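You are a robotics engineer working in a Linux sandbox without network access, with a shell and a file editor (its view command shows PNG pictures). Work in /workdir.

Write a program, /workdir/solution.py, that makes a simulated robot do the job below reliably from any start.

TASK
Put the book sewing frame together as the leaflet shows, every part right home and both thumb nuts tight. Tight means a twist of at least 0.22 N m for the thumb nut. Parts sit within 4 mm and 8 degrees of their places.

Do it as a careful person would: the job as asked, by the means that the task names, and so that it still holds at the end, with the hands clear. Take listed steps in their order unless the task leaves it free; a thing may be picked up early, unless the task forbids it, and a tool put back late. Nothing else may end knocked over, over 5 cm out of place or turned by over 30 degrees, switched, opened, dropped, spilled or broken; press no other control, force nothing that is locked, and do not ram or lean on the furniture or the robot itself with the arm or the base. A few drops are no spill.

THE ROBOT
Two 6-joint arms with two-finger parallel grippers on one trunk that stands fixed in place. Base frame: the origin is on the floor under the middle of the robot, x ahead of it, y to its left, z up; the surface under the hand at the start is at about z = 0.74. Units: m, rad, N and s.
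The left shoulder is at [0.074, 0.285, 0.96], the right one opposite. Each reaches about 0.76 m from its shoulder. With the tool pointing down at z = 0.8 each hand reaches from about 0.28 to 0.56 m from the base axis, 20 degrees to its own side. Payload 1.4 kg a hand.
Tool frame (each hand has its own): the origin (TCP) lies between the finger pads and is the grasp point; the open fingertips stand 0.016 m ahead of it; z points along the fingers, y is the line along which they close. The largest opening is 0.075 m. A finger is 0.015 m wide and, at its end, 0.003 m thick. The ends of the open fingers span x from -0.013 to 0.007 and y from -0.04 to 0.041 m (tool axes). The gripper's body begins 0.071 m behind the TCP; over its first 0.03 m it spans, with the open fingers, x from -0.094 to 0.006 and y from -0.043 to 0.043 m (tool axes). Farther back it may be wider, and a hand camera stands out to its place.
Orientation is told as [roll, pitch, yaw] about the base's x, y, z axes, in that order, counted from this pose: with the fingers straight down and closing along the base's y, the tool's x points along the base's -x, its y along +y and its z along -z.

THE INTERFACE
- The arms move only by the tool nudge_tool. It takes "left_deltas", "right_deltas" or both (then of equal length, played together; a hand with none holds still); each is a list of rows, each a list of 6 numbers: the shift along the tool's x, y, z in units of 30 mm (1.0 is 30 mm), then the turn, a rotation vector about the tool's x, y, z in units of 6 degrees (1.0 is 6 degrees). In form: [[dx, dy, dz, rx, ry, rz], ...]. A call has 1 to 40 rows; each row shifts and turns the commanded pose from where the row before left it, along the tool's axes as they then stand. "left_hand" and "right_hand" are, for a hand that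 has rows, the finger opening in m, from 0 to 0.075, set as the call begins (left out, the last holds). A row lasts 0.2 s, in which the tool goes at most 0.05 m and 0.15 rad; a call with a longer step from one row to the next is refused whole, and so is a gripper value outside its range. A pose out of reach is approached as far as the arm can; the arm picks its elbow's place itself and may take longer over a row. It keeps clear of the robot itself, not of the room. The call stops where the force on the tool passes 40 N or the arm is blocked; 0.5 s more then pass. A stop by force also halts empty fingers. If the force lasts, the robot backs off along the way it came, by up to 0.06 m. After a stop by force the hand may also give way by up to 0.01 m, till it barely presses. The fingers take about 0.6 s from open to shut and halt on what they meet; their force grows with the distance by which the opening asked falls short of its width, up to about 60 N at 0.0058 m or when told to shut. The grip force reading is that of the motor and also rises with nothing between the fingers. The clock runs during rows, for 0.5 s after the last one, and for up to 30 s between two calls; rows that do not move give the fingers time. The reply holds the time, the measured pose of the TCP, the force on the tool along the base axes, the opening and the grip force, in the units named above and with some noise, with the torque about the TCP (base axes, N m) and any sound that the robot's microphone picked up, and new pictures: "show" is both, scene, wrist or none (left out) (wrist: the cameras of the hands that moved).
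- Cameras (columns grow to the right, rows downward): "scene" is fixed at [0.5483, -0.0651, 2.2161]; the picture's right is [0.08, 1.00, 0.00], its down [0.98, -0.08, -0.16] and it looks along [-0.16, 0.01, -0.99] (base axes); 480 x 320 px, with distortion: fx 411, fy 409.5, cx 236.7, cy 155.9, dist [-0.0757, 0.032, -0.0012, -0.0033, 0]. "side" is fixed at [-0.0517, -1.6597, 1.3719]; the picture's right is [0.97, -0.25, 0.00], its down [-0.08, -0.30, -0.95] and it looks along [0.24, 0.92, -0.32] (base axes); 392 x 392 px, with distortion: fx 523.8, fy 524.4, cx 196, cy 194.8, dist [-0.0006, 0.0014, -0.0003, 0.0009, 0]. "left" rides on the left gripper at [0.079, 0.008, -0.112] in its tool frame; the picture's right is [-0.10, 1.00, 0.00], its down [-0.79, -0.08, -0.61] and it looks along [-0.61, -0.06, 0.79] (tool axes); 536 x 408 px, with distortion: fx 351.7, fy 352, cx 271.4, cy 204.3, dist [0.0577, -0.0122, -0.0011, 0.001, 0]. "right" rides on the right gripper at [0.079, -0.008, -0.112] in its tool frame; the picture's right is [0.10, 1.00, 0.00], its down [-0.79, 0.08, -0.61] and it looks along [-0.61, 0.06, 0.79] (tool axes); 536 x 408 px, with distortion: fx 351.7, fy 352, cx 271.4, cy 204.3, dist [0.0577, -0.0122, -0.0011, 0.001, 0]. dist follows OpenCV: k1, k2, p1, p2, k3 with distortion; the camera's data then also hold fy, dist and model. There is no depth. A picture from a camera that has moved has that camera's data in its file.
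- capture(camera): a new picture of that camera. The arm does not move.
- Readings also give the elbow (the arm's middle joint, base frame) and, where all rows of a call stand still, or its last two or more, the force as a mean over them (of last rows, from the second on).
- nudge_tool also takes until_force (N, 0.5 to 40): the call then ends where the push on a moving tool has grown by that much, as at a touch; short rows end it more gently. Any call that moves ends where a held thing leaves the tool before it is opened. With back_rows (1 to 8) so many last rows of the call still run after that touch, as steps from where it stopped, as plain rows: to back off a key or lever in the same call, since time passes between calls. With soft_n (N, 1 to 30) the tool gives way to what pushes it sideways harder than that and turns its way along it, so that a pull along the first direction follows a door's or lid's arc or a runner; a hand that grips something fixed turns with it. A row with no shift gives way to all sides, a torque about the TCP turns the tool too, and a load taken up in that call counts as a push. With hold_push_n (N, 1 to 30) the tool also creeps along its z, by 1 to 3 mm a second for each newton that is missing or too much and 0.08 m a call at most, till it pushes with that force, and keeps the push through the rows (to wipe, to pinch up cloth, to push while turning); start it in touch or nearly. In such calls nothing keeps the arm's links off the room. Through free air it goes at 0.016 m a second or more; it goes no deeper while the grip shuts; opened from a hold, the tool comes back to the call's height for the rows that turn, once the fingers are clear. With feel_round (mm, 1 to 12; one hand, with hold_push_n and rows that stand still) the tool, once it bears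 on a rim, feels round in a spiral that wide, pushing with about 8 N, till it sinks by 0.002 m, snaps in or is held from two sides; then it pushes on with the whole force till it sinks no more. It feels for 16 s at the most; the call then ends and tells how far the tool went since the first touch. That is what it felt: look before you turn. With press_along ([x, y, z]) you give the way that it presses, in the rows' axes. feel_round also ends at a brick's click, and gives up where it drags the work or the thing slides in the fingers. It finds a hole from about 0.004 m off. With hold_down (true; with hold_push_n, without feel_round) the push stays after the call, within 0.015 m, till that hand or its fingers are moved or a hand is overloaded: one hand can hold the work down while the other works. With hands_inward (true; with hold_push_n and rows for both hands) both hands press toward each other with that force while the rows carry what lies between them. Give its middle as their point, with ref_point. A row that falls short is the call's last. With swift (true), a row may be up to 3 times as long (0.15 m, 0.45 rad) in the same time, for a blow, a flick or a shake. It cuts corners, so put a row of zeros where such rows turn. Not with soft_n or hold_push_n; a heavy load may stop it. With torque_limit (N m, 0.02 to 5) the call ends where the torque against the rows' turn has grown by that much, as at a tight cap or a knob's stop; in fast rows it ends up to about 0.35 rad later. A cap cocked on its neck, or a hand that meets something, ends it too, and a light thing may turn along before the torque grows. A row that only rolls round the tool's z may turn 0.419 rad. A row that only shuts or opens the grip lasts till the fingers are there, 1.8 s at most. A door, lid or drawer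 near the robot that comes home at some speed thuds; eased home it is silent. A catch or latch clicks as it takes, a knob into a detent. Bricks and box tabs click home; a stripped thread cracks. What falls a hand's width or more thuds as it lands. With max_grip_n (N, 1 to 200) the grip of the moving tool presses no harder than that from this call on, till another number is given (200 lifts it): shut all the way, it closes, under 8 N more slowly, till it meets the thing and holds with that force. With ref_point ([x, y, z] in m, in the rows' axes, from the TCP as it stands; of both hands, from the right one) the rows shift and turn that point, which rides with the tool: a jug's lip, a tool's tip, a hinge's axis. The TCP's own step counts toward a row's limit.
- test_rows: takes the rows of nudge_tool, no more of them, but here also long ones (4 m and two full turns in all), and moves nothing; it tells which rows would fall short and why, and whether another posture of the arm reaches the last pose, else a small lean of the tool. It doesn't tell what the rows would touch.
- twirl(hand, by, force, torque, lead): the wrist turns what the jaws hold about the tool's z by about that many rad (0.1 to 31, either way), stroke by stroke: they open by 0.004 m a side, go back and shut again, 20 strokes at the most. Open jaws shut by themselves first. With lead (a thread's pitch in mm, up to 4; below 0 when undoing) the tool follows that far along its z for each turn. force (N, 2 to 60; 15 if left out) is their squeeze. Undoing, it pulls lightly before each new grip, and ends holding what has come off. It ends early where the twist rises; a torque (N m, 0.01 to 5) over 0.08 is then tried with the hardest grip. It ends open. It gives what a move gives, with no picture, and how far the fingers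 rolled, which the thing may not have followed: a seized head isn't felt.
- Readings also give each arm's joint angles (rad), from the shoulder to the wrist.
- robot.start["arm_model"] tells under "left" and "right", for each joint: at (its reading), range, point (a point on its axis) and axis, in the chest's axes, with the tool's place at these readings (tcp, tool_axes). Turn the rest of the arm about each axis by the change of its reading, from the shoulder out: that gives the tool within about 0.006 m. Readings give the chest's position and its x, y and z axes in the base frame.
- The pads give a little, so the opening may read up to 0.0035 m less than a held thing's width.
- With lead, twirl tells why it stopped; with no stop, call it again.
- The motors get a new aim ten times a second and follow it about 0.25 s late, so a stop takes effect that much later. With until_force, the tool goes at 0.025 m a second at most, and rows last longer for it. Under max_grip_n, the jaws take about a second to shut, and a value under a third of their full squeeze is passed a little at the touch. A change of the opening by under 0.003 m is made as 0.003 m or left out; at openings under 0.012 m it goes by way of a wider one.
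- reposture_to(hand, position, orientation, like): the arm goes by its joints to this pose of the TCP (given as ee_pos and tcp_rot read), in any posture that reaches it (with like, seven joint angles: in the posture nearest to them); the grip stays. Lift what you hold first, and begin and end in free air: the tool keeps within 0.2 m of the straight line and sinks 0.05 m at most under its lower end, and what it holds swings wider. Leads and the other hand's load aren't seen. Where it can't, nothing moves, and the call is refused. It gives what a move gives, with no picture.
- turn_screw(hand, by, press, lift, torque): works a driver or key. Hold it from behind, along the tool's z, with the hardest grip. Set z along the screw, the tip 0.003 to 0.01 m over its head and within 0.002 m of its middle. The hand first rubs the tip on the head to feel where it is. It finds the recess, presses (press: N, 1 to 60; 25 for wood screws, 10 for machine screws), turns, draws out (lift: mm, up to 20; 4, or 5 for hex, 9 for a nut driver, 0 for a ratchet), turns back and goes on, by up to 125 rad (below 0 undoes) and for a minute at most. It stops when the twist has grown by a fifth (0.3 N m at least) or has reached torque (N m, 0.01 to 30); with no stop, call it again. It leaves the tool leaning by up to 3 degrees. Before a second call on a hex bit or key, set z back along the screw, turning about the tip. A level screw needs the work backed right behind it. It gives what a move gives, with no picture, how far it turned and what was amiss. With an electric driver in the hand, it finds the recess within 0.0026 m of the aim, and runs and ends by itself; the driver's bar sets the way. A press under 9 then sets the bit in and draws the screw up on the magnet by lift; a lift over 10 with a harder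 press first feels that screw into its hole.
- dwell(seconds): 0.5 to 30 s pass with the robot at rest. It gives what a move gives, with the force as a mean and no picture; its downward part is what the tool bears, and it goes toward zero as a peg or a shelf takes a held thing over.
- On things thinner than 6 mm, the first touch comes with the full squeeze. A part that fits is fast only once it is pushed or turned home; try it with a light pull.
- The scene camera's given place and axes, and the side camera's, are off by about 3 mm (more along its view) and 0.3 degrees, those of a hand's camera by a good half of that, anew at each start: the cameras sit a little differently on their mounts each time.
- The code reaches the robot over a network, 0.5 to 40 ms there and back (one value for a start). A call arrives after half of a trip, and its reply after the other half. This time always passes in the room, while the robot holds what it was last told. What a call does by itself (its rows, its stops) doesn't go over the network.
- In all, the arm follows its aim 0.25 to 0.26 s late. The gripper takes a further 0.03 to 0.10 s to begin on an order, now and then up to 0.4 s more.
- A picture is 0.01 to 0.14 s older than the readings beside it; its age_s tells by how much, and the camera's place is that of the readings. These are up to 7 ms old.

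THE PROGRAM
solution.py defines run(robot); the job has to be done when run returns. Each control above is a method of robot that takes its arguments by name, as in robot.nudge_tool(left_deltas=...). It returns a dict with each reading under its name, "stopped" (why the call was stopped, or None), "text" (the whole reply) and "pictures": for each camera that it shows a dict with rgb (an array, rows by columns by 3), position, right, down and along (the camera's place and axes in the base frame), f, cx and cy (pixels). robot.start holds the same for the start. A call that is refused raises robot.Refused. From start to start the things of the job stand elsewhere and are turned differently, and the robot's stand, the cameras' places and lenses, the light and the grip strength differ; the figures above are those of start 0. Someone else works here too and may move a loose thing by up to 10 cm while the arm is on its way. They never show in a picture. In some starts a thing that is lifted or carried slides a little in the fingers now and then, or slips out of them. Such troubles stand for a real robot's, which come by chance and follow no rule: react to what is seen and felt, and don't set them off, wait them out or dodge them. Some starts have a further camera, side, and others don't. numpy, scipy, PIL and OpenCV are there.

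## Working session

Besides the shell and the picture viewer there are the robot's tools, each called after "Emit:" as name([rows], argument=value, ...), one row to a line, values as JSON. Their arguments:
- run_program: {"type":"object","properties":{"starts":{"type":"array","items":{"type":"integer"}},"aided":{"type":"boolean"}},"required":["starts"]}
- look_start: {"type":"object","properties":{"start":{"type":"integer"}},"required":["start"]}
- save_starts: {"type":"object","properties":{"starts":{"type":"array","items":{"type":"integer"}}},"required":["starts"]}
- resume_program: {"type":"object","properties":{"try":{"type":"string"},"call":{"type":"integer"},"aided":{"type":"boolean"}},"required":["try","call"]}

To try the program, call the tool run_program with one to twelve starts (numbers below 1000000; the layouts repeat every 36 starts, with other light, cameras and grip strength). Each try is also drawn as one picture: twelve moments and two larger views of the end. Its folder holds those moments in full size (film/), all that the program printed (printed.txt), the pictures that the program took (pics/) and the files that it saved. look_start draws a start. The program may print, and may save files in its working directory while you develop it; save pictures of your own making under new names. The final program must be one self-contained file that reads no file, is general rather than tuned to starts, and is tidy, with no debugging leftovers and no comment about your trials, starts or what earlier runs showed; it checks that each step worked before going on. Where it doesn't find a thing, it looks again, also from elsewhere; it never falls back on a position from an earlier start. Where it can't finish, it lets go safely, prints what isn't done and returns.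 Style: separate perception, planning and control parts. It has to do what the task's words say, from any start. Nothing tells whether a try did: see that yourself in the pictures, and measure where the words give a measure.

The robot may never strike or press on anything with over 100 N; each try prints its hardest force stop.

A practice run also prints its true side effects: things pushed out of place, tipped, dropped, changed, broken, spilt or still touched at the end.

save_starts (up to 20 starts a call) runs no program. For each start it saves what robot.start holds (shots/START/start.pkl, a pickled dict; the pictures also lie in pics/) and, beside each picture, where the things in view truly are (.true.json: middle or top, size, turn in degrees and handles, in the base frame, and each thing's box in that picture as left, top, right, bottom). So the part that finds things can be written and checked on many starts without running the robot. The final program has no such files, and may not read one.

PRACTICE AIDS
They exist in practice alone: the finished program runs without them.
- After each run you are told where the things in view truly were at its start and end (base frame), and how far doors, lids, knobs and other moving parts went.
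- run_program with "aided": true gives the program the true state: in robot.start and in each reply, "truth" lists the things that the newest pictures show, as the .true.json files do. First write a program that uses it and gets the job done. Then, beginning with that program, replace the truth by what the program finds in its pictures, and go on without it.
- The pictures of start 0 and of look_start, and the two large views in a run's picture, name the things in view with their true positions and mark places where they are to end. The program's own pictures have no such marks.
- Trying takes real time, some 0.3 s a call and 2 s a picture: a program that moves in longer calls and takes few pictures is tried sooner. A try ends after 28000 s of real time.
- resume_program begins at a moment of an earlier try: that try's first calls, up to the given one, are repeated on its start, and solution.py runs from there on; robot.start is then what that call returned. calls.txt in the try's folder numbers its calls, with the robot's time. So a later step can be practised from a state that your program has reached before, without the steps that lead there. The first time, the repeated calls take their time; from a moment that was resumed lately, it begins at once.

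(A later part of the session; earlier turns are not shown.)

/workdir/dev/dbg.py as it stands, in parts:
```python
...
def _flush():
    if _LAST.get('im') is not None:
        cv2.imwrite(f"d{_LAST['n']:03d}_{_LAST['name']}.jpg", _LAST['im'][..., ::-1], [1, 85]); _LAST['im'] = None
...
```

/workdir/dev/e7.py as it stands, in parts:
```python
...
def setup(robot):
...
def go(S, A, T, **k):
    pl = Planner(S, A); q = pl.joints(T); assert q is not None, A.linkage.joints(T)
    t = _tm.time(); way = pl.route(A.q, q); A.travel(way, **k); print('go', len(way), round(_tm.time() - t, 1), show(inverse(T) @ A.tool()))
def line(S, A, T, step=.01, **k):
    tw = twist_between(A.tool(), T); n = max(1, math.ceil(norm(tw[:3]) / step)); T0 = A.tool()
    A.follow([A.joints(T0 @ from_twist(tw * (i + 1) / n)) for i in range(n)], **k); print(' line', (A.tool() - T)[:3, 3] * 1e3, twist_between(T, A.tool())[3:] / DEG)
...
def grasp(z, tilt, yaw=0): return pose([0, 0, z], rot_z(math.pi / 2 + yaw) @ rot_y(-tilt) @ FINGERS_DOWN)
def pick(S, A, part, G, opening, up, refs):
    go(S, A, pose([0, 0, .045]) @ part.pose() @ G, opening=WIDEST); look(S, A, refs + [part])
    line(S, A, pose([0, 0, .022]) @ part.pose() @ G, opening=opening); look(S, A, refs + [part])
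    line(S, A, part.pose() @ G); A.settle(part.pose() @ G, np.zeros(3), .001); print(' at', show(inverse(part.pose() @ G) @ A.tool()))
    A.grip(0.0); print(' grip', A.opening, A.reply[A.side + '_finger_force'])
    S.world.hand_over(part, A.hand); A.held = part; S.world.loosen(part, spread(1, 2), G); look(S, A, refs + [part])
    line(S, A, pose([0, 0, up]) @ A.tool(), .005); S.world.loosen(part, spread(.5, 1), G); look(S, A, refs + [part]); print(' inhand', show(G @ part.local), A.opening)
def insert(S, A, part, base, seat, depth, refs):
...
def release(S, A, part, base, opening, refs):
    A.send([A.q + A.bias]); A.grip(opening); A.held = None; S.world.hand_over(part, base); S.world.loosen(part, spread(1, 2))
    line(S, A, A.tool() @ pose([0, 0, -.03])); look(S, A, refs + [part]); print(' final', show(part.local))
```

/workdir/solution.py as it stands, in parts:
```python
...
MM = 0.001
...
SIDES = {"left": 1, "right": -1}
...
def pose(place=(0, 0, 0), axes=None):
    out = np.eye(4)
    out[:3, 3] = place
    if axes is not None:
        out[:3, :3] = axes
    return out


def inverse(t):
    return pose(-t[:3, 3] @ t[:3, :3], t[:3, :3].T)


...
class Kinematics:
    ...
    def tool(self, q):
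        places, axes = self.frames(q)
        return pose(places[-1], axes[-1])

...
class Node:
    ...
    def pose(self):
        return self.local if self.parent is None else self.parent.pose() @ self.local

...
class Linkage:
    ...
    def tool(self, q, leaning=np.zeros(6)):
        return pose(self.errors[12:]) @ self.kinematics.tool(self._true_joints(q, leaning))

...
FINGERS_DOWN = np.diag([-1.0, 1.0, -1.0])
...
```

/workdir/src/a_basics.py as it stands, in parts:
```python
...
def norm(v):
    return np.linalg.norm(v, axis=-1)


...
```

```bash
cd /workdir; cat src/e_world.py src/f_eyes.py src/h_plan.py
```

```text
# ------------------------------------------------------------------------------------------------------
# The world: one Kalman filter over the arms' errors, the cameras' mounts and the poses of the things
# ------------------------------------------------------------------------------------------------------


def spread(shift, turn):
    """A twist's covariance from standard deviations in mm and degrees."""
    return np.diag(np.concatenate([np.broadcast_to(shift, 3) * MM, np.broadcast_to(turn, 3) * DEG]) ** 2)


def adjoint(t):
    out = np.zeros((6, 6))
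    out[:3, :3] = out[3:, 3:] = t[:3, :3]
    out[:3, 3:] = np.cross(t[:3, 3], t[:3, :3].T).T
    return out


class Node:
    """Something with an uncertain pose relative to a parent."""

    def __init__(self, world, name, shape=None):
        self.name, self.shape = name, shape
        self.parent, self.local = None, np.eye(4)
        self.slot = world.allot(self, 6)

    def pose(self):
        return self.local if self.parent is None else self.parent.pose() @ self.local

    def motion(self, size):
        """How the node moves, in base axes, with each number of the filter."""
        out = np.zeros((6, size)) if self.parent is None else self.parent.motion(size)
        out[:, self.slot] = adjoint(self.pose())
        return out

    def correct(self, change):
        self.local = self.local @ from_twist(change)


class Linkage:
    """Where an arm's tool truly is: its joint readings with their offsets, sag and play."""

    PLAY = np.array([4.5, 0.6, 0.6, 0.6, 2.0, 1.0]) * 1e-3
    DOUBT = np.array([0.025, 0.025, 0.025, 0.05, 0.05, 0.05, 0.012, 0.012, 0.012, 0.008, 0.002, 0.001, 0.004, 0.004, 0.003])

    def __init__(self, world, kinematics):
        self.kinematics = kinematics
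        self.q, self.leaning = np.zeros(6), np.zeros(6)
        self.errors = np.zeros(len(self.DOUBT))
        self.slot = world.allot(self, len(self.DOUBT))
        world.covariance[self.slot, self.slot] = np.diag(self.DOUBT ** 2)

    def _effects(self, q, leaning):
        pitch = np.cumsum(q[1:4])
        out = np.hstack([np.eye(6), np.zeros((6, 6))])
        out[1:5, 6:10] = np.diag([0.6 * math.sin(pitch[0]) + 0.5 * math.sin(pitch[1]), math.sin(pitch[1]),
                                  math.sin(pitch[2]), math.sin(q[4]) * math.cos(pitch[2])])
        out[0, 10], out[4, 11] = leaning[0], leaning[4]
        return out

    def _true_joints(self, q, leaning):
        return q - self.PLAY * leaning + self._effects(q, leaning) @ self.errors[:12]

    def tool(self, q, leaning=np.zeros(6)):
        return pose(self.errors[12:]) @ self.kinematics.tool(self._true_joints(q, leaning))

    def joints(self, tool, leaning=np.zeros(6)):
        """The joint readings at which the tool truly has this pose."""
        true = self.kinematics.joints(pose(-self.errors[12:]) @ tool)
        if true is None:
            return None
        q = true - self.errors[:6]
        return q + true - self._true_joints(q, leaning)

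    def pose(self):
        return self.tool(self.q, self.leaning)

    def motion(self, size):
        joints = adjoint(pose(self.pose()[:3, 3])) @ self.kinematics.jacobian(self._true_joints(self.q, self.leaning))
        out = np.zeros((6, size))
        out[:, self.slot] = np.hstack([joints @ self._effects(self.q, self.leaning), np.eye(6, 3)])
        return out

    def correct(self, change):
        self.errors = self.errors + change


class World:
    MODEL_DOUBT = spread(0.1, 0.05)

    def __init__(self):
        self.members, self.things = [], []
        self.covariance = np.zeros((0, 0))

    def allot(self, member, size):
        self.members.append(member)
        self.covariance = np.pad(self.covariance, (0, size))
        return slice(len(self.covariance) - size, len(self.covariance))

    def put(self, node, parent, local, covariance):
        """Gives a node a new pose and forgets what was known about it."""
        node.parent, node.local = parent, local
        self.covariance[node.slot, :] = self.covariance[:, node.slot] = 0
        self.covariance[node.slot, node.slot] = covariance
        if node.shape is not None and node not in self.things:
            self.things.append(node)
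        return node

    def loosen(self, node, covariance, about=np.eye(4)):
        """Adds doubt, given in the frame `about` of the node's own frame."""
        self.covariance[node.slot, node.slot] += adjoint(about) @ covariance @ adjoint(about).T

    def fade(self, node, keep, covariance):
        """Lets a node's pose drift back toward its parent's."""
        node.local = from_twist(keep * twist_between(np.eye(4), node.local))
        self.covariance[node.slot, :] *= keep
        self.covariance[:, node.slot] *= keep
        self.loosen(node, (1 - keep ** 2) * covariance)

    def relation(self, node, other):
        """How the node moves against another, in its own axes, with each number of the filter."""
        size = len(self.covariance)
        return adjoint(inverse(node.pose())) @ (node.motion(size) - (0 if other is None else other.motion(size)))

    def hand_over(self, node, parent):
        """Gives a node a new parent and leaves it where it is."""
        change = np.eye(len(self.covariance))
        change[node.slot] = self.relation(node, parent)
        self.covariance = change @ self.covariance @ change.T
        node.parent, node.local = parent, node.pose() if parent is None else inverse(parent.pose()) @ node.pose()

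    def doubt(self, node, other):
        relation = self.relation(node, other)
        return relation @ self.covariance @ relation.T + self.MODEL_DOUBT

    def absorb(self, node, camera, match):
        doubt, cross = self.doubt(node, camera), self.covariance @ self.relation(node, camera).T
        shrink = np.linalg.solve(np.eye(6) + match.information @ doubt, match.information)
        self._update(cross @ np.linalg.solve(doubt, match.twist), cross @ shrink @ cross.T)

    def constrain(self, node, other, rows, misses, noise):
        """Takes in that rows @ (the node's twist against the other) equals the misses."""
        rows = np.atleast_2d(rows) @ self.relation(node, other)
        cross = self.covariance @ rows.T
        gain = cross @ np.linalg.inv(rows @ cross + np.eye(len(rows)) * np.square(noise))
        self._update(gain @ np.atleast_1d(misses), gain @ cross.T)

    def _update(self, change, shrink):
        self.covariance = self.covariance - (shrink + shrink.T) / 2
        for member in self.members:
            member.correct(change[member.slot])


# ------------------------------------------------------------------------------------------------------
# Following known things in pictures
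# ------------------------------------------------------------------------------------------------------


def camera_pose(data):
    left, _, right = np.linalg.svd(np.array([data["right"], data["down"], data["along"]], float).T)
    return pose(data["position"], left @ right)


def subset(edges, keep):
    return Edges(*(column[keep] for column in edges))


class Eyes:
    def __init__(self, robot, world, arms):
        self.robot, self.world, self.arms = robot, world, arms
        self.cameras = {}
        for name, data in robot.start["pictures"].items():
            camera = self.cameras[name] = Node(world, name)
            if name in arms:
                mount = inverse(read_tool(robot.start, name)) @ camera_pose(data)
                world.put(camera, arms[name].hand, mount, spread(1.8, 0.2))
                self.check_mount(self.picture(name, data))
            else:
                world.put(camera, None, camera_pose(data), spread((3, 3, 6), 0.3))

    def take(self, name):
        return self.picture(name, self.robot.capture(camera=name)["pictures"][name])

    def picture(self, name, data):
        picture = Picture(self.cameras[name], data)
        if name in self.arms:
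            pieces = [np.array([[0.007, y, z] for y in (-0.08, 0.08) for z in (-0.065, -0.1)])]
            for rings, sign in itertools.product(((FINGER_END, FINGER_KNEE), (FINGER_KNEE, FINGER_ROOT)), (1, -1)):
                piece = np.vstack(rings + (() if rings[0] is FINGER_END else (FINGER_ROOT - 0.012 * Z,)))
                pieces.append((piece + Y * self.arms[name].opening / 2) * [1, sign, 1])
            for piece in pieces:
                pixels = picture.project(apply(inverse(picture.camera.local), piece))
                cv2.fillConvexPoly(picture.covered, cv2.convexHull(np.round(pixels).astype(np.int32)), 1)
            picture.covered = cv2.dilate(picture.covered, np.ones((5, 5), np.uint8))
        return picture

    def check_mount(self, picture):
        """Corrects a hand camera's mount by the outline of the fingers."""
        arm, camera = self.arms[picture.camera.name], picture.camera
        points = np.vstack([np.linspace(a, b, 12)[2:-2] for a, b in FINGER_OUTLINE]) + Y * arm.opening / 2
        tangents = np.repeat(unit(FINGER_OUTLINE[:, 1] - FINGER_OUTLINE[:, 0]), 8, axis=0)
        points, tangents = (np.vstack([half, half * [1, -1, 1]]) for half in (points, tangents))
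        edges = Edges(points, tangents, np.cross(tangents, X), np.full(len(points), ANY))
        match = EdgeFit(picture, lambda _: edges, inverse(camera.local), self.world.doubt(arm.hand, camera)).best()
        if match and match.share > 0.4:
            self.world.absorb(arm.hand, camera, match)

    def unhidden(self, picture, points, ignore=()):
        """Which points, in base axes, the picture should show."""
        lens = picture.camera.pose()
        eye = lens[:3, 3]
        seen = picture.shows(apply(inverse(lens), points))
        if not seen.any():
            return seen
        lines, depth = unit(points - eye), norm(points - eye)
        for other in self.world.things:
            if other in ignore:
                continue
            placed = other.pose()
            middle = apply(placed, other.shape.middle) - eye
            if (norm(np.cross(lines[seen], middle)) < other.shape.radius).any():
                back = inverse(placed)
                seen &= ~other.shape.hides(apply(back, eye), apply(back, points - 0.004 * lines), 0.7 * MM)
        for name, arm in self.arms.items():
            if name != picture.camera.name:
                balls = arm.balls()
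                along = np.clip(lines @ (balls[:, :3] - eye).T, 0, depth[:, None])
                apart = norm(eye + along[..., None] * lines[:, None] - balls[:, :3])
                seen &= (apart > balls[:, 3] + 0.006).all(1)
        return seen

    def match(self, picture, thing, guess, doubt, least=8):
        """Fits a thing to a picture, starting from a pose in base axes."""
        lens, shape = picture.camera.pose(), thing.shape

        def visible_edges(seen_as):
            eye = inverse(seen_as)[:3, 3]
            edges = shape.edges(eye)
            edges = subset(edges, picture.shows(apply(seen_as, edges.points)))
            edges = subset(edges, ~shape.hides(eye, edges.points + 0.001 * edges.outward, -0.15 * MM))
            return subset(edges, self.unhidden(picture, apply(guess, edges.points), (thing,)))

        return EdgeFit(picture, visible_edges, inverse(lens) @ guess, doubt).best(least)

    def track(self, picture, thing, share=0.5):
        """Corrects the world by a thing's edges. True: found. False: not where it should be. None: out of view."""
        match = self.match(picture, thing, thing.pose(), self.world.doubt(thing, picture.camera), least=14)
        if match is None:
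            return None
        if match.share >= share:
            self.world.absorb(thing, picture.camera, match)
        return bool(match.share >= share)


# ======================================================================================================
# Planning
# ======================================================================================================

LOWEST_JOINTS = np.array([-1.9, -0.9, 0.55, -1.46, -1.4, -1.98])
HIGHEST_JOINTS = np.array([1.9, 1.95, 2.72, 1.49, 1.4, 1.98])
TRUNK = Shape(BLACK, 1000).box((0, 0, 860), (260, 800, 70)).cylinder(130, 0, 860).cylinder(80, 860, 1700)


class Planner:
    """Clearances and paths for one arm, with the world as it stands when the planner is made."""

    def __init__(self, scene, arm, opening=None, ignore=(), load=None):
        self.arm, self.level = arm, scene.level
        self.hand = hand_balls(arm.opening if opening is None else opening)
        self.load = np.zeros((0, 4))
        load = load or (arm.held and (arm.held, arm.held.local))
        if load:
            points = load[0].shape.surface
            points = apply(load[1], points[::len(points) // 80 + 1])
            self.load = np.column_stack([points, np.zeros(len(points))])
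            ignore = (*ignore, load[0])
        self.obstacles = [(thing.shape, inverse(thing.pose()), apply(thing.pose(), thing.shape.middle))
                          for thing in scene.world.things if thing not in ignore]
        self.obstacles += [(shape, inverse(at), apply(at, shape.middle)) for shape, at in scene.fixtures]
        other = next(a for a in scene.arms.values() if a is not arm).balls()
        self.other = np.vstack([other[other[:, 3] > 0.02], other[other[:, 3] < 0.02][::9] + [0, 0, 0, 0.02]])

    def joints(self, tool):
        q = self.arm.linkage.joints(tool)
        return q if q is not None and (q > LOWEST_JOINTS).all() and (q < HIGHEST_JOINTS).all() else None

    def room(self, balls):
        """The least distance of balls from the table and the things on it, up to 0.04."""
        least = min(0.04, (balls[:, 2] - balls[:, 3]).min() - self.level)
        for shape, back, middle in self.obstacles:
            near = balls[norm(balls[:, :3] - middle) - balls[:, 3] < shape.radius + least]
            if len(near):
                least = min(least, (shape.distance(apply(back, near[:, :3])) - near[:, 3]).min())
        return least

    def clearance(self, q, loaded=True):
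        hand = placed_balls(self.arm.linkage.tool(q), np.vstack([self.hand, self.load]) if loaded else self.hand)
        limbs = arm_balls(self.arm.kinematics, q)
        balls = np.vstack([hand, limbs[4:]])
        few = np.vstack([hand[hand[:, 3] > 0.02], hand[::7]])
        gaps = [self.room(balls), (TRUNK.distance(balls[:, :3]) - balls[:, 3]).min() - 0.02]
        for mine, theirs, spare in ((np.vstack([few, limbs[4:]]), self.other, 0.025), (few, limbs[:4], 0.01)):
            gaps.append((norm(mine[:, None, :3] - theirs[:, :3]) - mine[:, 3:] - theirs[:, 3]).min() - spare)
        return min(gaps)

    def line(self, start, end, step=0.01):
        """Joint angles along a straight move of the tool, or None where that is out of reach."""
        twist = twist_between(start, end)
        count = max(1, math.ceil(max(norm(twist[:3]) / step, norm(twist[3:]) / 0.12)))
        path = [self.joints(start @ from_twist(twist * (k + 1) / count)) for k in range(count)]
        return None if any(q is None for q in path) else path

    @staticmethod
    def length(a, b):
        return float(norm((b - a) * [0.45, 0.4, 0.35, 0.25, 0.2, 0.14]))

    def route(self, start, end, wanted=0.02):
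        """Joint angles to pass on a free way from start to end, or None."""
        tight = [(q, max(self.clearance(q), -0.004)) for q in (start, end)]

        def free(q):
            need = min([wanted] + [gap - 0.002 + 0.1 * self.length(q, at) for at, gap in tight])
            return self.clearance(q) >= need

        def joined(a, b):
            count = math.ceil(self.length(a, b) / 0.012)
            return all(free(a + (b - a) * k / count) for k in sorted(range(1, count + 1), key=lambda k: k % 4))

        if joined(start, end):
            return [end]
        outs = [[q] + [up for up in self._raised(q) if joined(q, up)] for q in (start, end)]
        ways = sorted(([a, b, end] for a in outs[0] for b in outs[1]),
                      key=lambda way: sum(map(self.length, [start] + way, way)))
        for way in ways[1:]:
            if joined(way[0], way[1]):
                return way
        return self._explore(start, end, outs, joined)

    def _raised(self, q):
        """Postures above and behind the given one."""
        tool = self.arm.linkage.tool(q)
        shifts = [0.05 * Z, 0.12 * Z, -0.07 * tool[:3, 2], -0.08 * X + 0.02 * Z]
        options = [self.joints(pose(shift) @ tool) for shift in shifts]
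        options += [np.clip(q - [0, lift, -bend, 0, 0, 0], LOWEST_JOINTS, HIGHEST_JOINTS)
                    for lift, bend in ((0.25, 0), (0.5, 0.1), (0.9, 0.3))]
        return [option for option in options if option is not None]

    def _explore(self, start, end, outs, joined):
        """Grows random trees from both ends till they meet, and then cuts the corners."""
        chance = np.random.default_rng(0)
        trees = [[[root] if q is root else [root, q] for q in out] for root, out in zip((start, end), outs)]
        low = np.maximum(np.minimum(start, end) - [0.4, 1.0, 0.6, 0.8, 0.6, 0.6], LOWEST_JOINTS)
        high = np.minimum(np.maximum(start, end) + [0.4, 0.1, 0.6, 0.4, 0.6, 0.6], HIGHEST_JOINTS)
        for turn in range(500):
            mine, theirs, aim = trees[turn % 2], trees[1 - turn % 2], chance.uniform(low, high)
            branch = min(mine, key=lambda b: self.length(b[-1], aim))
            q = branch[-1] + (aim - branch[-1]) * min(1, 0.1 / self.length(branch[-1], aim))
            if not joined(branch[-1], q):
                continue
            mine.append(branch + [q])
            other = min(theirs, key=lambda b: self.length(b[-1], q))
            if joined(q, other[-1]):
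                way = (mine[-1] + other[::-1])[::1 - 2 * (turn % 2)]
                short, k = [], 0
                while k < len(way) - 1:
                    k = next(n for n in range(len(way) - 1, k, -1) if n == k + 1 or joined(way[k], way[n]))
                    short.append(way[k])
                return short
        return None
```

```bash
cd /workdir; cat src/k_arm.py dev/dbg.py dev/e7.py dev/e7r.py
```

```text
# ======================================================================================================
# Control
# ======================================================================================================

FINGERS_DOWN = np.diag([-1.0, 1.0, -1.0])
ROW_UNITS = np.array([0.03] * 3 + [6 * DEG] * 3)
STIFFNESS = np.array([80.0, 80, 80, 10, 10, 10])


def read_tool(reply, side):
    turn = Rotation.from_euler("xyz", reply[side + "_tcp_rot"]).as_matrix()
    return pose(reply[side + "_ee_pos"], turn @ FINGERS_DOWN)


class Arm:
    """Drives one arm by its joints, aiming past each goal by the lag that the joint's friction takes up."""

    SLOP = spread(0.7, 0.2)

    def __init__(self, robot, world, side):
        self.robot, self.world, self.side = robot, world, side
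        base = np.add(robot.start["chest position"], robot.start["arm_model"][side]["point"][0])
        self.kinematics = Kinematics([base[0], base[1], robot.start["chest position"][2]])
        self.linkage = Linkage(world, self.kinematics)
        self.hand = world.put(Node(world, side), self.linkage, np.eye(4), self.SLOP)
        self.held = None
        self.friction = np.array([4.5, 23, 16, 12, 11.5, 10]) * 1e-3
        self.bias = np.array([0, -2, -3, 0, 0, 0]) * 1e-3
        self.command = read_tool(robot.start, side)
        self.aim = self.linkage.q = self.kinematics.joints(self.command)
        self.in_step = False
        self._read(robot.start)

    @property
    def q(self):
        return self.linkage.q

    def tool(self):
        return self.hand.pose()

    def balls(self):
        return np.vstack([placed_balls(self.tool(), hand_balls(self.opening)), arm_balls(self.kinematics, self.q)])

    def joints(self, tool):
        """The joint readings that put the hand at a pose near its present one."""
        tool = tool @ inverse(self.hand.local)
        q = self.linkage.joints(tool, self.linkage.leaning)
        if q is None:
            raise Setback("out of reach")
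        leaning = np.clip(self.linkage.leaning + (q - self.q) / 0.001, -1, 1)
        return np.clip(q + Linkage.PLAY * (leaning - self.linkage.leaning), LOWEST_JOINTS - 0.03, HIGHEST_JOINTS + 0.02)

    def _read(self, reply):
        q = self.kinematics.joints(read_tool(reply, self.side))
        moved = np.zeros(6) if q is None else q - self.q
        self.linkage.leaning = np.clip(self.linkage.leaning + moved / np.maximum(Linkage.PLAY, 0.002), -1, 1)
        self.linkage.q = self.q + moved
        self.world.fade(self.hand, 0.96 * math.exp(-norm(moved) / 0.8), self.SLOP)
        self.opening = reply[self.side + "_width"]
        self.reply = reply

    def synchronise(self):
        """Gives the robot the commanded pose outright, since rows only tell it changes."""
        angles = Rotation.from_matrix(self.command[:3, :3] @ FINGERS_DOWN).as_euler("xyz")
        try:
            self._read(self.robot.reposture_to(hand=self.side, position=self.command[:3, 3].tolist(),
                                               orientation=angles.tolist()))
            self.in_step = True
        except self.robot.Refused:
            pass

    def lose_step(self):
        self.aim, self.command, self.in_step = self.q, self.kinematics.tool(self.q), False

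    def send(self, aims, still=0, opening=None, **options):
        """Plays joint aims, a row for each. Returns False where the robot ended the call early."""
        rows = []
        for aim in aims:
            aim = np.clip(aim, LOWEST_JOINTS - [0, 0, 0.15, 0.05, 0.08, 0.06], HIGHEST_JOINTS + 0.04)
            twist = twist_between(self.command, self.kinematics.tool(aim))
            count = math.ceil(max(norm(twist[:3]) / 0.045, norm(twist[3:]) / 0.14, 1e-6))
            for k in range(count):
                tool = self.kinematics.tool(self.aim + (aim - self.aim) * (k + 1) / count)
                rows.append((twist_between(self.command, tool) / ROW_UNITS).tolist())
                self.command = tool
            self.aim = aim
        rows += [[0.0] * 6] * still
        if opening is not None:
            options[self.side + "_hand"] = float(opening)
        for k in range(0, len(rows), 40):
            self._read(self.robot.nudge_tool(**{self.side + "_deltas": rows[k:k + 40]}, **options))
            if self.reply["stopped"] or "out of reach" in self.reply["text"]:
                self.lose_step()
                return False
        return True

    def lead(self, change):
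        """How far past its goal each joint has to be aimed to make this change."""
        return self.bias + self.friction * np.clip(change / 0.001, -1, 1)

    def offset_for(self, force, point, q=None):
        """How far the aim has to be shifted for the hand to press with a force at a point."""
        q = self.q if q is None else q
        wrench = np.concatenate([force, np.cross(point - self.linkage.tool(q)[:3, 3], force)])
        return self.kinematics.jacobian(q).T @ wrench / STIFFNESS

    def follow(self, path, still=1, extra=0.0, learn=True, **options):
        """Moves through joint angles, a row for each."""
        changes = np.diff([self.q, *path], axis=0)
        aims = [q + self.lead(change) + extra for q, change in zip(path, changes)]
        before = self.q
        if not self.send(aims, still, **options):
            raise Setback(f"the {self.side} arm stopped: {self.reply['stopped'] or 'out of reach'}")
        if learn:
            self._learn(path[-1] - self.q, changes[-1], self.q - before)

    def _learn(self, miss, change, moved):
        """Corrects the friction and the bias of each driven joint by how far it missed its goal."""
        miss = np.where(abs(change) > 0.001, np.clip(miss, -0.01, 0.01), 0)
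        self.bias = self.bias + 0.4 * miss
        self.friction = np.clip(self.friction + 0.25 * miss * np.sign(change), 0.002, [0.01, 0.04, 0.03, 0.025, 0.025, 0.02])

    def travel(self, way, speed=0.05, **options):
        """Moves through free air by the given postures, easing off toward the end."""
        path, start = [], self.q
        for end in way:
            length = max(Planner.length(start, end), 0.35 * norm(twist_between(*map(self.kinematics.tool, (start, end)))[3:]))
            count = math.ceil(length / speed)
            path += [start + (end - start) * (k + 1) / count for k in range(count)]
            start = end
        last = path[-2] if len(path) > 1 else self.q
        self.follow(path[:-1] + [last + (way[-1] - last) * t for t in (0.6, 0.9, 1)], still=2, **options)

    def settle(self, tool, point, tolerance, tries=4):
        """Steps toward a pose till a point of the hand, in tool axes, is within a tolerance along the base axes."""
        for _ in range(tries):
            miss = apply(self.tool(), point) - apply(tool, point)
            if norm(miss / tolerance) < 1 and norm(twist_between(self.tool(), tool)[3:]) < 0.8 * DEG:
                break
            self.follow([self.joints(tool)])

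    def grip(self, opening, **options):
        """Moves the fingers with the joints slack."""
        self.send([self.q + self.bias], still=3, opening=opening, **options)




# ---- development aids (not part of the final program) ----
import pickle as _pk, time as _tm, traceback as _tb
np.set_printoptions(precision=1, suppress=True, linewidth=190)
_N = [0]
_LAST = {}
def _flush():
    if _LAST.get('im') is not None:
        cv2.imwrite(f"d{_LAST['n']:03d}_{_LAST['name']}.jpg", _LAST['im'][..., ::-1], [1, 85]); _LAST['im'] = None
_pic0 = Eyes.picture
def _picture(self, name, data):
    _flush(); p = _pic0(self, name, data); _N[0] += 1; p.n = _N[0]
    im = (255 * (np.asarray(data['rgb']) / 255.) ** 0.75).astype(np.uint8)
    _LAST.update(n=p.n, name=name, im=cv2.resize(im, None, fx=2, fy=2, interpolation=cv2.INTER_CUBIC))
    return p
Eyes.picture = _picture
def _draw(self, picture, thing, T, col):
    if _LAST.get('im') is None or _LAST['n'] != picture.n: return
    S = inverse(picture.camera.pose()) @ T; eye = inverse(S)[:3, 3]; E = thing.shape.edges(eye)
    k = self.unhidden(picture, apply(T, E.points), (thing,)) & ~thing.shape.hides(eye, E.points + 0.001 * E.outward, -0.15 * MM)
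    for u, v in picture.project(apply(S, E.points[k])):
        cv2.circle(_LAST['im'], (int(round(2 * u + .5)), int(round(2 * v + .5))), 1, col, -1)
_match0 = Eyes.match
def _match(self, *a, **k):
    m = _match0(self, *a, **k); _LAST['m'] = m; return m
Eyes.match = _match
_track0 = Eyes.track
def _track(self, picture, thing, *a, **k):
    r = _track0(self, picture, thing, *a, **k); m = _LAST['m']
    if m is not None:
        print(f"    p{picture.n} {thing.name} {r} {m.share:.2f}/{m.count}", m.twist[:3] * 1e3, m.twist[3:] / DEG)
        _draw(self, picture, thing, thing.pose(), (0, 255, 255) if r else (255, 0, 255))
    return r
Eyes.track = _track
_read0 = Arm._read
def _read(self, reply):
    _read0(self, reply)
    odd = [l for l in reply['text'].split('\n') if not l.startswith(('left_', 'right_', 'chest', 't:')) and 'joints allow' not in l]
    if odd: print('  !!', reply.get('t'), odd)
Arm._read = _read
def show(T): return f"{T[:3, 3] * 1e3} {rot_vector(T) / DEG}"
class Scene: pass
def setup(robot):
    S = Scene(); W = S.world = World(); S.level = 0.74; S.fixtures = []
    S.arms = {s: Arm(robot, W, s) for s in SIDES}; S.eyes = Eyes(robot, W, S.arms)
    tr = robot.start['truth']
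    P = lambda t, z: pose([*t['centre'][:2], z], rot_z(t['yaw'] * DEG))
    get = lambda n: [t for t in tr if t['name'] == n]
    def add(n, parent, T, cov, shape=None): return W.put(Node(W, n, shape or SHAPES[n]), parent, T, cov)
    flat = spread((2, 2, 0), (0, 0, .7))
    S.bed = add('bed', None, P(get('frame bed')[0], .74), flat); S.bar = add('crossbar', None, P(get('crossbar')[0], .74), flat)
    S.st = {}
    for u in get('upright'):
        side = 'left' if u['centre'][1] > 0 else 'right'; o = -SIDES[side]
        st = add('stand', None, P(u, .74) @ pose([-.0615 * o, -.0375, 0]), flat, stand_shape(o))
        S.st[side] = dict(stand=st, anchors=[add('anchor', st, pose([x, -.0375, .016]), spread((.6, .6, .1), (3, .3, 1.5))) for x in (-.0605 * o, 0)],
                          upright=add('upright', st, pose([.0615 * o, .0375, .010]), spread((.6, .6, .1), (.3, .3, 1))), collar=add('collar', st, pose([.0615 * o, -.0356, .028]), spread((1, 1, .1), 0)))
    S.nuts = [add('nut', None, P(t, .74), flat) for t in get('thumb nut')]
    for a in S.arms.values(): a.synchronise()
    return S
def look(S, A, things=None):
    p = S.eyes.take(A.side)
    for t in things or S.world.things: S.eyes.track(p, t)
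def go(S, A, T, **k):
    pl = Planner(S, A); q = pl.joints(T); assert q is not None, A.linkage.joints(T)
    t = _tm.time(); way = pl.route(A.q, q); A.travel(way, **k); print('go', len(way), round(_tm.time() - t, 1), show(inverse(T) @ A.tool()))
def line(S, A, T, step=.01, **k):
    tw = twist_between(A.tool(), T); n = max(1, math.ceil(norm(tw[:3]) / step)); T0 = A.tool()
    A.follow([A.joints(T0 @ from_twist(tw * (i + 1) / n)) for i in range(n)], **k); print(' line', (A.tool() - T)[:3, 3] * 1e3, twist_between(T, A.tool())[3:] / DEG)
def facing(T): return T if T[0, 1] > 0 else T @ pose(axes=rot_z(math.pi))
def grasp(z, tilt, yaw=0): return pose([0, 0, z], rot_z(math.pi / 2 + yaw) @ rot_y(-tilt) @ FINGERS_DOWN)
def pick(S, A, part, G, opening, up, refs):
    go(S, A, pose([0, 0, .045]) @ part.pose() @ G, opening=WIDEST); look(S, A, refs + [part])
    line(S, A, pose([0, 0, .022]) @ part.pose() @ G, opening=opening); look(S, A, refs + [part])
    line(S, A, part.pose() @ G); A.settle(part.pose() @ G, np.zeros(3), .001); print(' at', show(inverse(part.pose() @ G) @ A.tool()))
    A.grip(0.0); print(' grip', A.opening, A.reply[A.side + '_finger_force'])
    S.world.hand_over(part, A.hand); A.held = part; S.world.loosen(part, spread(1, 2), G); look(S, A, refs + [part])
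    line(S, A, pose([0, 0, up]) @ A.tool(), .005); S.world.loosen(part, spread(.5, 1), G); look(S, A, refs + [part]); print(' inhand', show(G @ part.local), A.opening)
def insert(S, A, part, base, seat, depth, refs):
    goal = lambda h: pose([0, 0, h]) @ base.pose() @ seat @ inverse(part.local)
    rel = lambda: inverse(base.pose() @ seat) @ part.pose()
    go(S, A, goal(depth + .015)); look(S, A, refs + [part])
    line(S, A, goal(depth + .004)); look(S, A, refs + [part]); print(' rel', show(rel()))
    for k in range(5):
        for i in range(4):
            A.settle(goal(depth + .003), part.local[:3, 3], np.array([.0004, .0004, .002]), 1); print(' settle', show(rel()))
        line(S, A, goal(depth - .006), .002, learn=False); print(' rel', show(rel()))
        S.world.loosen(part, spread(.3, 1), inverse(part.local)); look(S, A, refs + [part]); print(' seen', show(rel()))
        if rel()[2, 3] < depth - .0025: break
    line(S, A, goal(0), .004, learn=False, extra=A.offset_for(-5 * Z, part.pose()[:3, 3])); print(' rel', show(rel()))
    S.world.loosen(part, spread(.3, 1), inverse(part.local)); look(S, A, refs + [part]); print(' seen', show(rel()))
def release(S, A, part, base, opening, refs):
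    A.send([A.q + A.bias]); A.grip(opening); A.held = None; S.world.hand_over(part, base); S.world.loosen(part, spread(1, 2))
    line(S, A, A.tool() @ pose([0, 0, -.03])); look(S, A, refs + [part]); print(' final', show(part.local))
def run(robot):
  try:
    S = setup(robot); A = S.arms['right']; st = S.st['right']
    for part, x in zip(st['anchors'], (27, 81)):
        G = grasp(.034, .25)
        pick(S, A, part, G, .045, .03, [st['stand'], S.bed])
        insert(S, A, part, S.bed, pose([x * MM, -.04, .014]), .012, [S.bed])
        release(S, A, part, S.bed, .04, [S.bed])
    print(A.friction * 1e3, A.bias * 1e3, A.linkage.errors * 1e3)
  except Exception: _tb.print_exc(file=__import__('sys').stdout)
  _flush(); print('.\n' * 30)
```

```bash
cd /workdir; ls; ls runs; ls runs/010_start22 | head -50; ls shots/22 shots/22/pics; cat dev/mont.py
```

```text
dev
pics
runs
shots
solution.py
src
start0
v
003_start8
004_start0
005_start0
006_start0
007_start0
008_start0
009_start2
010_start22
calls.txt
d001_right.jpg
d002_left.jpg
d003_right.jpg
d004_right.jpg
d005_right.jpg
d006_right.jpg
d007_right.jpg
d008_right.jpg
d009_right.jpg
d010_right.jpg
d011_right.jpg
d012_right.jpg
d013_right.jpg
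d014_right.jpg
d015_right.jpg
d016_right.jpg
d017_right.jpg
d018_right.jpg
d019_right.jpg
d020_right.jpg
film
film.png
pics
printed.txt
solution.py
shots/22:
pics
start.pkl

shots/22/pics:
000_left.json
000_left.png
000_left.true.json
000_right.json
000_right.png
000_right.true.json
000_scene.json
000_scene.png
000_scene.true.json
000_side.json
000_side.png
000_side.true.json
import sys,glob
from PIL import Image, ImageDraw
def mont(fs,out='/workdir/v/a.png',cols=3,crop=None,scale=1,rot=True):
    ims=[]
    for f in fs:
        im=Image.open(f).convert('RGB')
        if crop: im=im.crop(crop)
        if rot: im=im.rotate(180)
        if scale!=1: im=im.resize((int(im.width*scale),int(im.height*scale)),Image.BICUBIC)
        ImageDraw.Draw(im).text((2,2),f.split('/')[-1][:-4],fill=(255,255,0))
        ims.append(im)
    w=max(i.width for i in ims);h=max(i.height for i in ims)
    W=Image.new('RGB',(w*min(cols,len(ims)),h*((len(ims)+cols-1)//cols)))
    for i,im in enumerate(ims): W.paste(im,((i%cols)*w,(i//cols)*h))
    W.save(out)
```

View /workdir/start0/pics/000_scene.png

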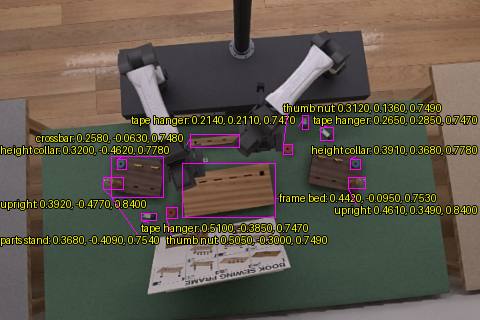

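```bash
cd /workdir; cat > dev/lay.py <<'E'
import json,glob,numpy as np
def things(s):
    out=[]
    for f in sorted(glob.glob(f'/workdir/shots/{s}/pics/*.true.json'),key=lambda f:'scene' not in f):
        for t in json.load(open(f))['things']:
            c=t.get('centre') or t.get('top')
            if c is None: continue
            if not any(o['name']==t['name'] and np.linalg.norm(np.subtract(o['c'],c))<.003 for o in out):
                t['c']=c; out.append(t)
    return out
if __name__=='__main__':
  for s in range(36):
    T=things(s); g=lambda n:[t for t in T if t['name']==n]
    f=lambda t,y=True:f"({t['c'][0]*100:.0f},{t['c'][1]*100:.0f}"+(f",{t.get('yaw',0):.0f})" if y else ")")
    print(s,'bed',*map(f,g('frame bed')),'bar',*map(f,g('crossbar')),'up',*map(f,g('upright')),'nut',*[f(t,0) for t in g('thumb nut')],'h',*map(f,g('tape hanger')))
E
python dev/lay.py
```

```text
0 bed (44,-10,-86) bar (26,-6,-89) up (46,35,-106) (39,-48,-102) nut (31,14) (50,-30) h (26,28,130) (21,21,85) (51,-38,166) (33,-18,2)
1 bed (55,15,-83) bar (35,26,-83) up (54,49,-88) (58,-24,-81) nut (63,48) (32,4) h (58,36,-179) (36,58,-92) (33,-4,-142) (34,-20,-173)
2 bed (49,-1,-85) bar (32,-0,-74) up (51,38,-90) (51,-43,-94) nut (35,24) (31,-29) h (65,33,36) (60,22,-78) (70,-41,153) (59,-25,62)
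3 bed (48,17,-85) bar (32,14,84) up (46,55,-102) (50,-28,-107) nut (25,20) (26,-25) h (64,49,-30) (27,38,6) (34,-10,7) (45,-4,-24)
4 bed (54,2,-89) bar (36,-1,66) up (46,39,-79) (57,-35,-102) nut (31,31) (41,-36) h (66,40,83) (57,42,-139) (31,-21,-112) (41,-26,158)
5 bed (52,3,-81) bar (32,2,-79) up (53,37,-91) (55,-38,-105) nut (30,34) (39,-32) h (62,45,88) (33,24,-135) (41,-23,5) (63,-48,-172)
6 bed (61,6,-90) bar (38,15,97) up (54,40,-92) (50,-29,-70) nut (68,32) (42,-9) h (53,54,-68) (61,34,-137) (33,-8,50) (59,-24,-107)
7 bed (46,-1,91) bar (25,-28,88) up (49,33,-88) (40,-43,-109) nut (62,17) (52,-35) h (29,5,152) (28,16,-67) (52,-27,-70) (37,-21,90)
8 bed (58,15,86) bar (41,22,87) up (55,55,-85) (55,-27,-98) nut (36,49) (39,3) h (68,45,-156) (51,64,-104) (45,-1,173) (31,4,94)
9 bed (44,7,-88) bar (28,0,-80) up (34,47,-74) (38,-32,-77) nut (25,20) (47,-16) h (47,32,130) (31,23,-118) (20,-16,-166) (49,-29,42)
10 bed (56,-1,-97) bar (44,-4,90) up (52,38,-88) (59,-40,-97) nut (33,32) (43,-29) h (44,48,-156) (38,16,158) (37,4,106) (37,-22,-130)
11 bed (56,8,-93) bar (33,10,-77) up (62,46,-121) (55,-32,-80) nut (40,38) (44,-0) h (38,31,-75) (41,16,14) (44,-9,169) (33,-11,-79)
12 bed (50,2,-72) bar (28,12,-97) up (46,44,-87) (41,-36,-92) nut (46,24) (30,-15) h (51,56,-99) (57,36,-94) (68,-15,-47) (63,-20,120)
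13 bed (49,18,-76) bar (30,16,-103) up (52,55,-81) (43,-24,-76) nut (29,44) (28,-4) h (38,46,13) (26,54,-168) (46,-5,-179) (57,-6,179)
14 bed (51,5,-63) bar (33,-1,-90) up (58,42,-95) (53,-32,-99) nut (65,35) (38,-24) h (38,39,168) (71,46,-10) (72,-30,173) (65,-20,3)
15 bed (58,8,-76) bar (42,1,-94) up (56,43,-90) (54,-35,-94) nut (64,32) (35,-11) h (49,50,123) (36,23,129) (37,-26,141) (68,-30,103)
16 bed (47,-1,-90) bar (32,3,-91) up (45,41,-90) (49,-35,-57) nut (27,20) (26,-17) h (58,21,-14) (48,20,-101) (26,-25,57) (38,-24,63)
17 bed (52,7,98) bar (33,12,88) up (56,43,-90) (58,-36,-88) nut (42,32) (42,-23) h (69,30,16) (38,14,108) (65,-18,-25) (42,-34,16)
18 bed (56,-3,-77) bar (41,-0,-88) up (49,37,-72) (49,-40,-87) nut (32,11) (30,-32) h (66,22,-74) (28,-4,-148) (66,-32,-36) (36,-48,-100)
19 bed (52,2,-95) bar (39,6,-87) up (44,41,-86) (38,-29,-90) nut (58,24) (24,-27) h (27,30,-163) (31,13,12) (50,-40,51) (62,-32,-113)
20 bed (60,0,-83) bar (42,-2,96) up (54,39,-86) (54,-38,-78) nut (37,33) (36,-24) h (67,37,-129) (43,18,172) (34,-9,81) (67,-23,6)
21 bed (53,6,-102) bar (36,-2,-92) up (61,43,-78) (50,-32,-93) nut (35,41) (32,-26) h (44,29,93) (36,20,-26) (58,-27,-73) (34,-37,76)
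22 bed (46,2,-88) bar (29,6,-98) up (45,38,-81) (41,-33,-90) nut (22,19) (22,-10) h (20,28,3) (26,42,156) (20,-22,-16) (33,-42,-107)
23 bed (46,8,-100) bar (28,4,-86) up (38,47,-83) (45,-28,-107) nut (52,33) (24,-16) h (40,60,-68) (29,55,-17) (61,-13,-56) (50,-35,94)
24 bed (55,10,-122) bar (35,16,-92) up (53,45,-93) (62,-32,-77) nut (60,32) (44,-17) h (44,57,-137) (36,50,-153) (39,-27,-171) (45,-24,-16)
25 bed (43,-4,90) bar (26,-4,-88) up (39,36,-71) (39,-42,-88) nut (24,22) (48,-30) h (20,36,130) (41,50,56) (20,-27,51) (52,-40,-153)
26 bed (49,-8,-85) bar (33,-0,95) up (52,31,-108) (41,-46,-102) nut (29,30) (26,-38) h (24,6,84) (30,23,7) (25,-9,-100) (56,-38,175)
27 bed (54,12,-93) bar (39,4,-89) up (56,48,-93) (61,-31,-91) nut (39,37) (31,4) h (40,27,-123) (49,60,150) (40,-29,72) (30,-13,106)
28 bed (60,3,-103) bar (44,-6,-91) up (57,38,-93) (53,-40,-68) nut (42,37) (37,-4) h (56,48,24) (69,33,-176) (56,-35,-154) (33,-20,-11)
29 bed (48,10,-88) bar (30,11,100) up (45,50,-91) (49,-33,-88) nut (58,42) (32,-12) h (59,30,-38) (29,41,-62) (55,-14,2) (31,-20,-14)
30 bed (47,4,-96) bar (25,7,85) up (39,44,-100) (45,-32,-89) nut (34,17) (28,-17) h (32,6,-33) (46,30,90) (34,-17,-150) (44,-15,81)
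31 bed (60,-0,-107) bar (41,-2,90) up (47,42,-68) (57,-38,-95) nut (37,20) (35,-25) h (69,25,160) (52,24,-102) (35,-14,-39) (43,-41,135)
32 bed (54,1,-87) bar (35,-2,77) up (45,45,-87) (52,-32,-92) nut (36,23) (36,-32) h (59,25,-164) (33,16,88) (32,-25,-164) (63,-22,124)
33 bed (56,4,-89) bar (35,7,-72) up (46,43,-81) (57,-32,-70) nut (55,29) (42,-14) h (29,28,166) (30,38,-43) (34,-21,85) (35,-29,159)
34 bed (51,9,-83) bar (31,14,-117) up (45,48,-87) (40,-30,-112) nut (29,34) (26,-7) h (28,44,-111) (54,47,-159) (55,-17,-145) (34,-5,-67)
35 bed (56,4,-96) bar (40,7,-82) up (44,40,-114) (54,-36,-79) nut (30,20) (62,-17) h (51,26,-180) (61,32,-93) (31,-17,0) (32,-8,31)
```

```bash
cd /workdir; python - <<'E'
s=open('dev/dbg.py').read()
if '_LOG' not in s:
    s=s.replace("_N = [0]","_N = [0]\n_LOG = open('log.txt', 'w'); _print = print\ndef print(*a, **k): _print(*a, file=_LOG, flush=True)")
open('dev/dbg.py','w').write(s)
E
cat > dev/e8r.py <<'E'
def run(robot):
  try:
    S = setup(robot)
    for side, x in (('right', 132), ('left', -132)):
        A = S.arms[side]; st = S.st[side]; home = A.tool()
        print('=== upright', side)
        part = st['upright']; G = grasp(.124, .1)
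        pick(S, A, part, G, .05, .035, [st['stand'], S.bed])
        insert(S, A, part, S.bed, pose([x * MM, -.04, .008]), .018, [S.bed])
        release(S, A, part, S.bed, .05, [S.bed]); line(S, A, A.tool() @ pose([0, 0, -.045]))
        print('=== collar', side)
        up = part; part = st['collar']; G = grasp(.019, .15)
        pick(S, A, part, G, .05, .03, [st['stand'], S.bed])
        insert(S, A, part, up, pose([0, 0, .16]), .02, [S.bed, up])
        line(S, A, up.pose() @ pose([0, 0, .128]) @ inverse(part.local), .004)
        release(S, A, part, up, .05, [S.bed, up]); line(S, A, A.tool() @ pose([0, 0, -.025]))
        go(S, A, pose([.3, .35 * SIDES[side], .95], FINGERS_DOWN))
    print('=== done', A.reply['t'])
  except Exception: print(_tb.format_exc())
  _flush()
  for a in S.arms.values(): a.robot = None; a.reply = None
  S.eyes.robot = None
  _pk.dump(dict(err={s: a.linkage.errors for s, a in S.arms.items()}), open('state.pkl', 'wb'))
E
cat src/[a-k]_*.py dev/dbg.py dev/e7.py dev/e8r.py > solution.py
```

```text
(no output)
```

Emit:
run_program(starts=[22], aided=true)

```text
start 22: the program ran to its end; ended at 167 s after 154 calls; force stops 0; side effects: none; picture: runs/011_start22/film.png
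truly, at the start (base frame, m): frame bed middle [0.459, 0.021, 0.753], turned -88.0 degrees; tape anchor middle [0.382, 0.305, 0.773], turned -81.0 degrees; tape hanger middle [0.203, 0.279, 0.747], turned 3.0 degrees; tape anchor middle [0.392, 0.245, 0.773], turned -81.0 degrees; tape hanger middle [0.258, 0.419, 0.747], turned 156.0 degrees; tape anchor middle [0.335, -0.265, 0.773], turned -90.0 degrees; tape hanger middle [0.205, -0.215, 0.747], turned -16.0 degrees; tape anchor middle [0.335, -0.205, 0.773], turned -90.0 degrees; tape hanger middle [0.332, -0.421, 0.747], turned -107.0 degrees; upright middle [0.446, 0.378, 0.84], turned -81.0 degrees; height collar middle [0.374, 0.366, 0.778], turned -81.0 degrees; upright middle [0.41, -0.327, 0.84], turned -90.0 degrees; height collar middle [0.337, -0.327, 0.778], turned -90.0 degrees; crossbar middle [0.29, 0.061, 0.748], turned -98.0 degrees; thumb nut middle [0.216, 0.186, 0.749], turned -15.0 degrees; thumb nut middle [0.216, -0.103, 0.749], turned 71.0 degrees
truly, at the end (base frame, m): frame bed middle [0.459, 0.021, 0.753], turned -88.0 degrees; tape anchor middle [0.382, 0.305, 0.773], turned -81.0 degrees; tape hanger middle [0.203, 0.279, 0.747], turned 3.0 degrees; tape anchor middle [0.392, 0.245, 0.773], turned -81.0 degrees; tape hanger middle [0.258, 0.419, 0.747], turned 156.0 degrees; tape anchor middle [0.335, -0.265, 0.773], turned -90.0 degrees; tape hanger middle [0.205, -0.215, 0.747], turned -16.0 degrees; tape anchor middle [0.335, -0.205, 0.773], turned -90.0 degrees; tape hanger middle [0.332, -0.421, 0.747], turned -107.0 degrees; upright middle [0.414, 0.151, 0.838], turned -87.0 degrees; height collar middle [0.414, 0.15, 0.886], turned -87.0 degrees; upright middle [0.424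, -0.113, 0.838], turned -87.0 degrees; height collar middle [0.425, -0.113, 0.886], turned -87.0 degrees; crossbar middle [0.29, 0.061, 0.748], turned -98.0 degrees; thumb nut middle [0.216, 0.186, 0.749], turned -15.0 degrees; thumb nut middle [0.216, -0.103, 0.749], turned 71.0 degrees
```

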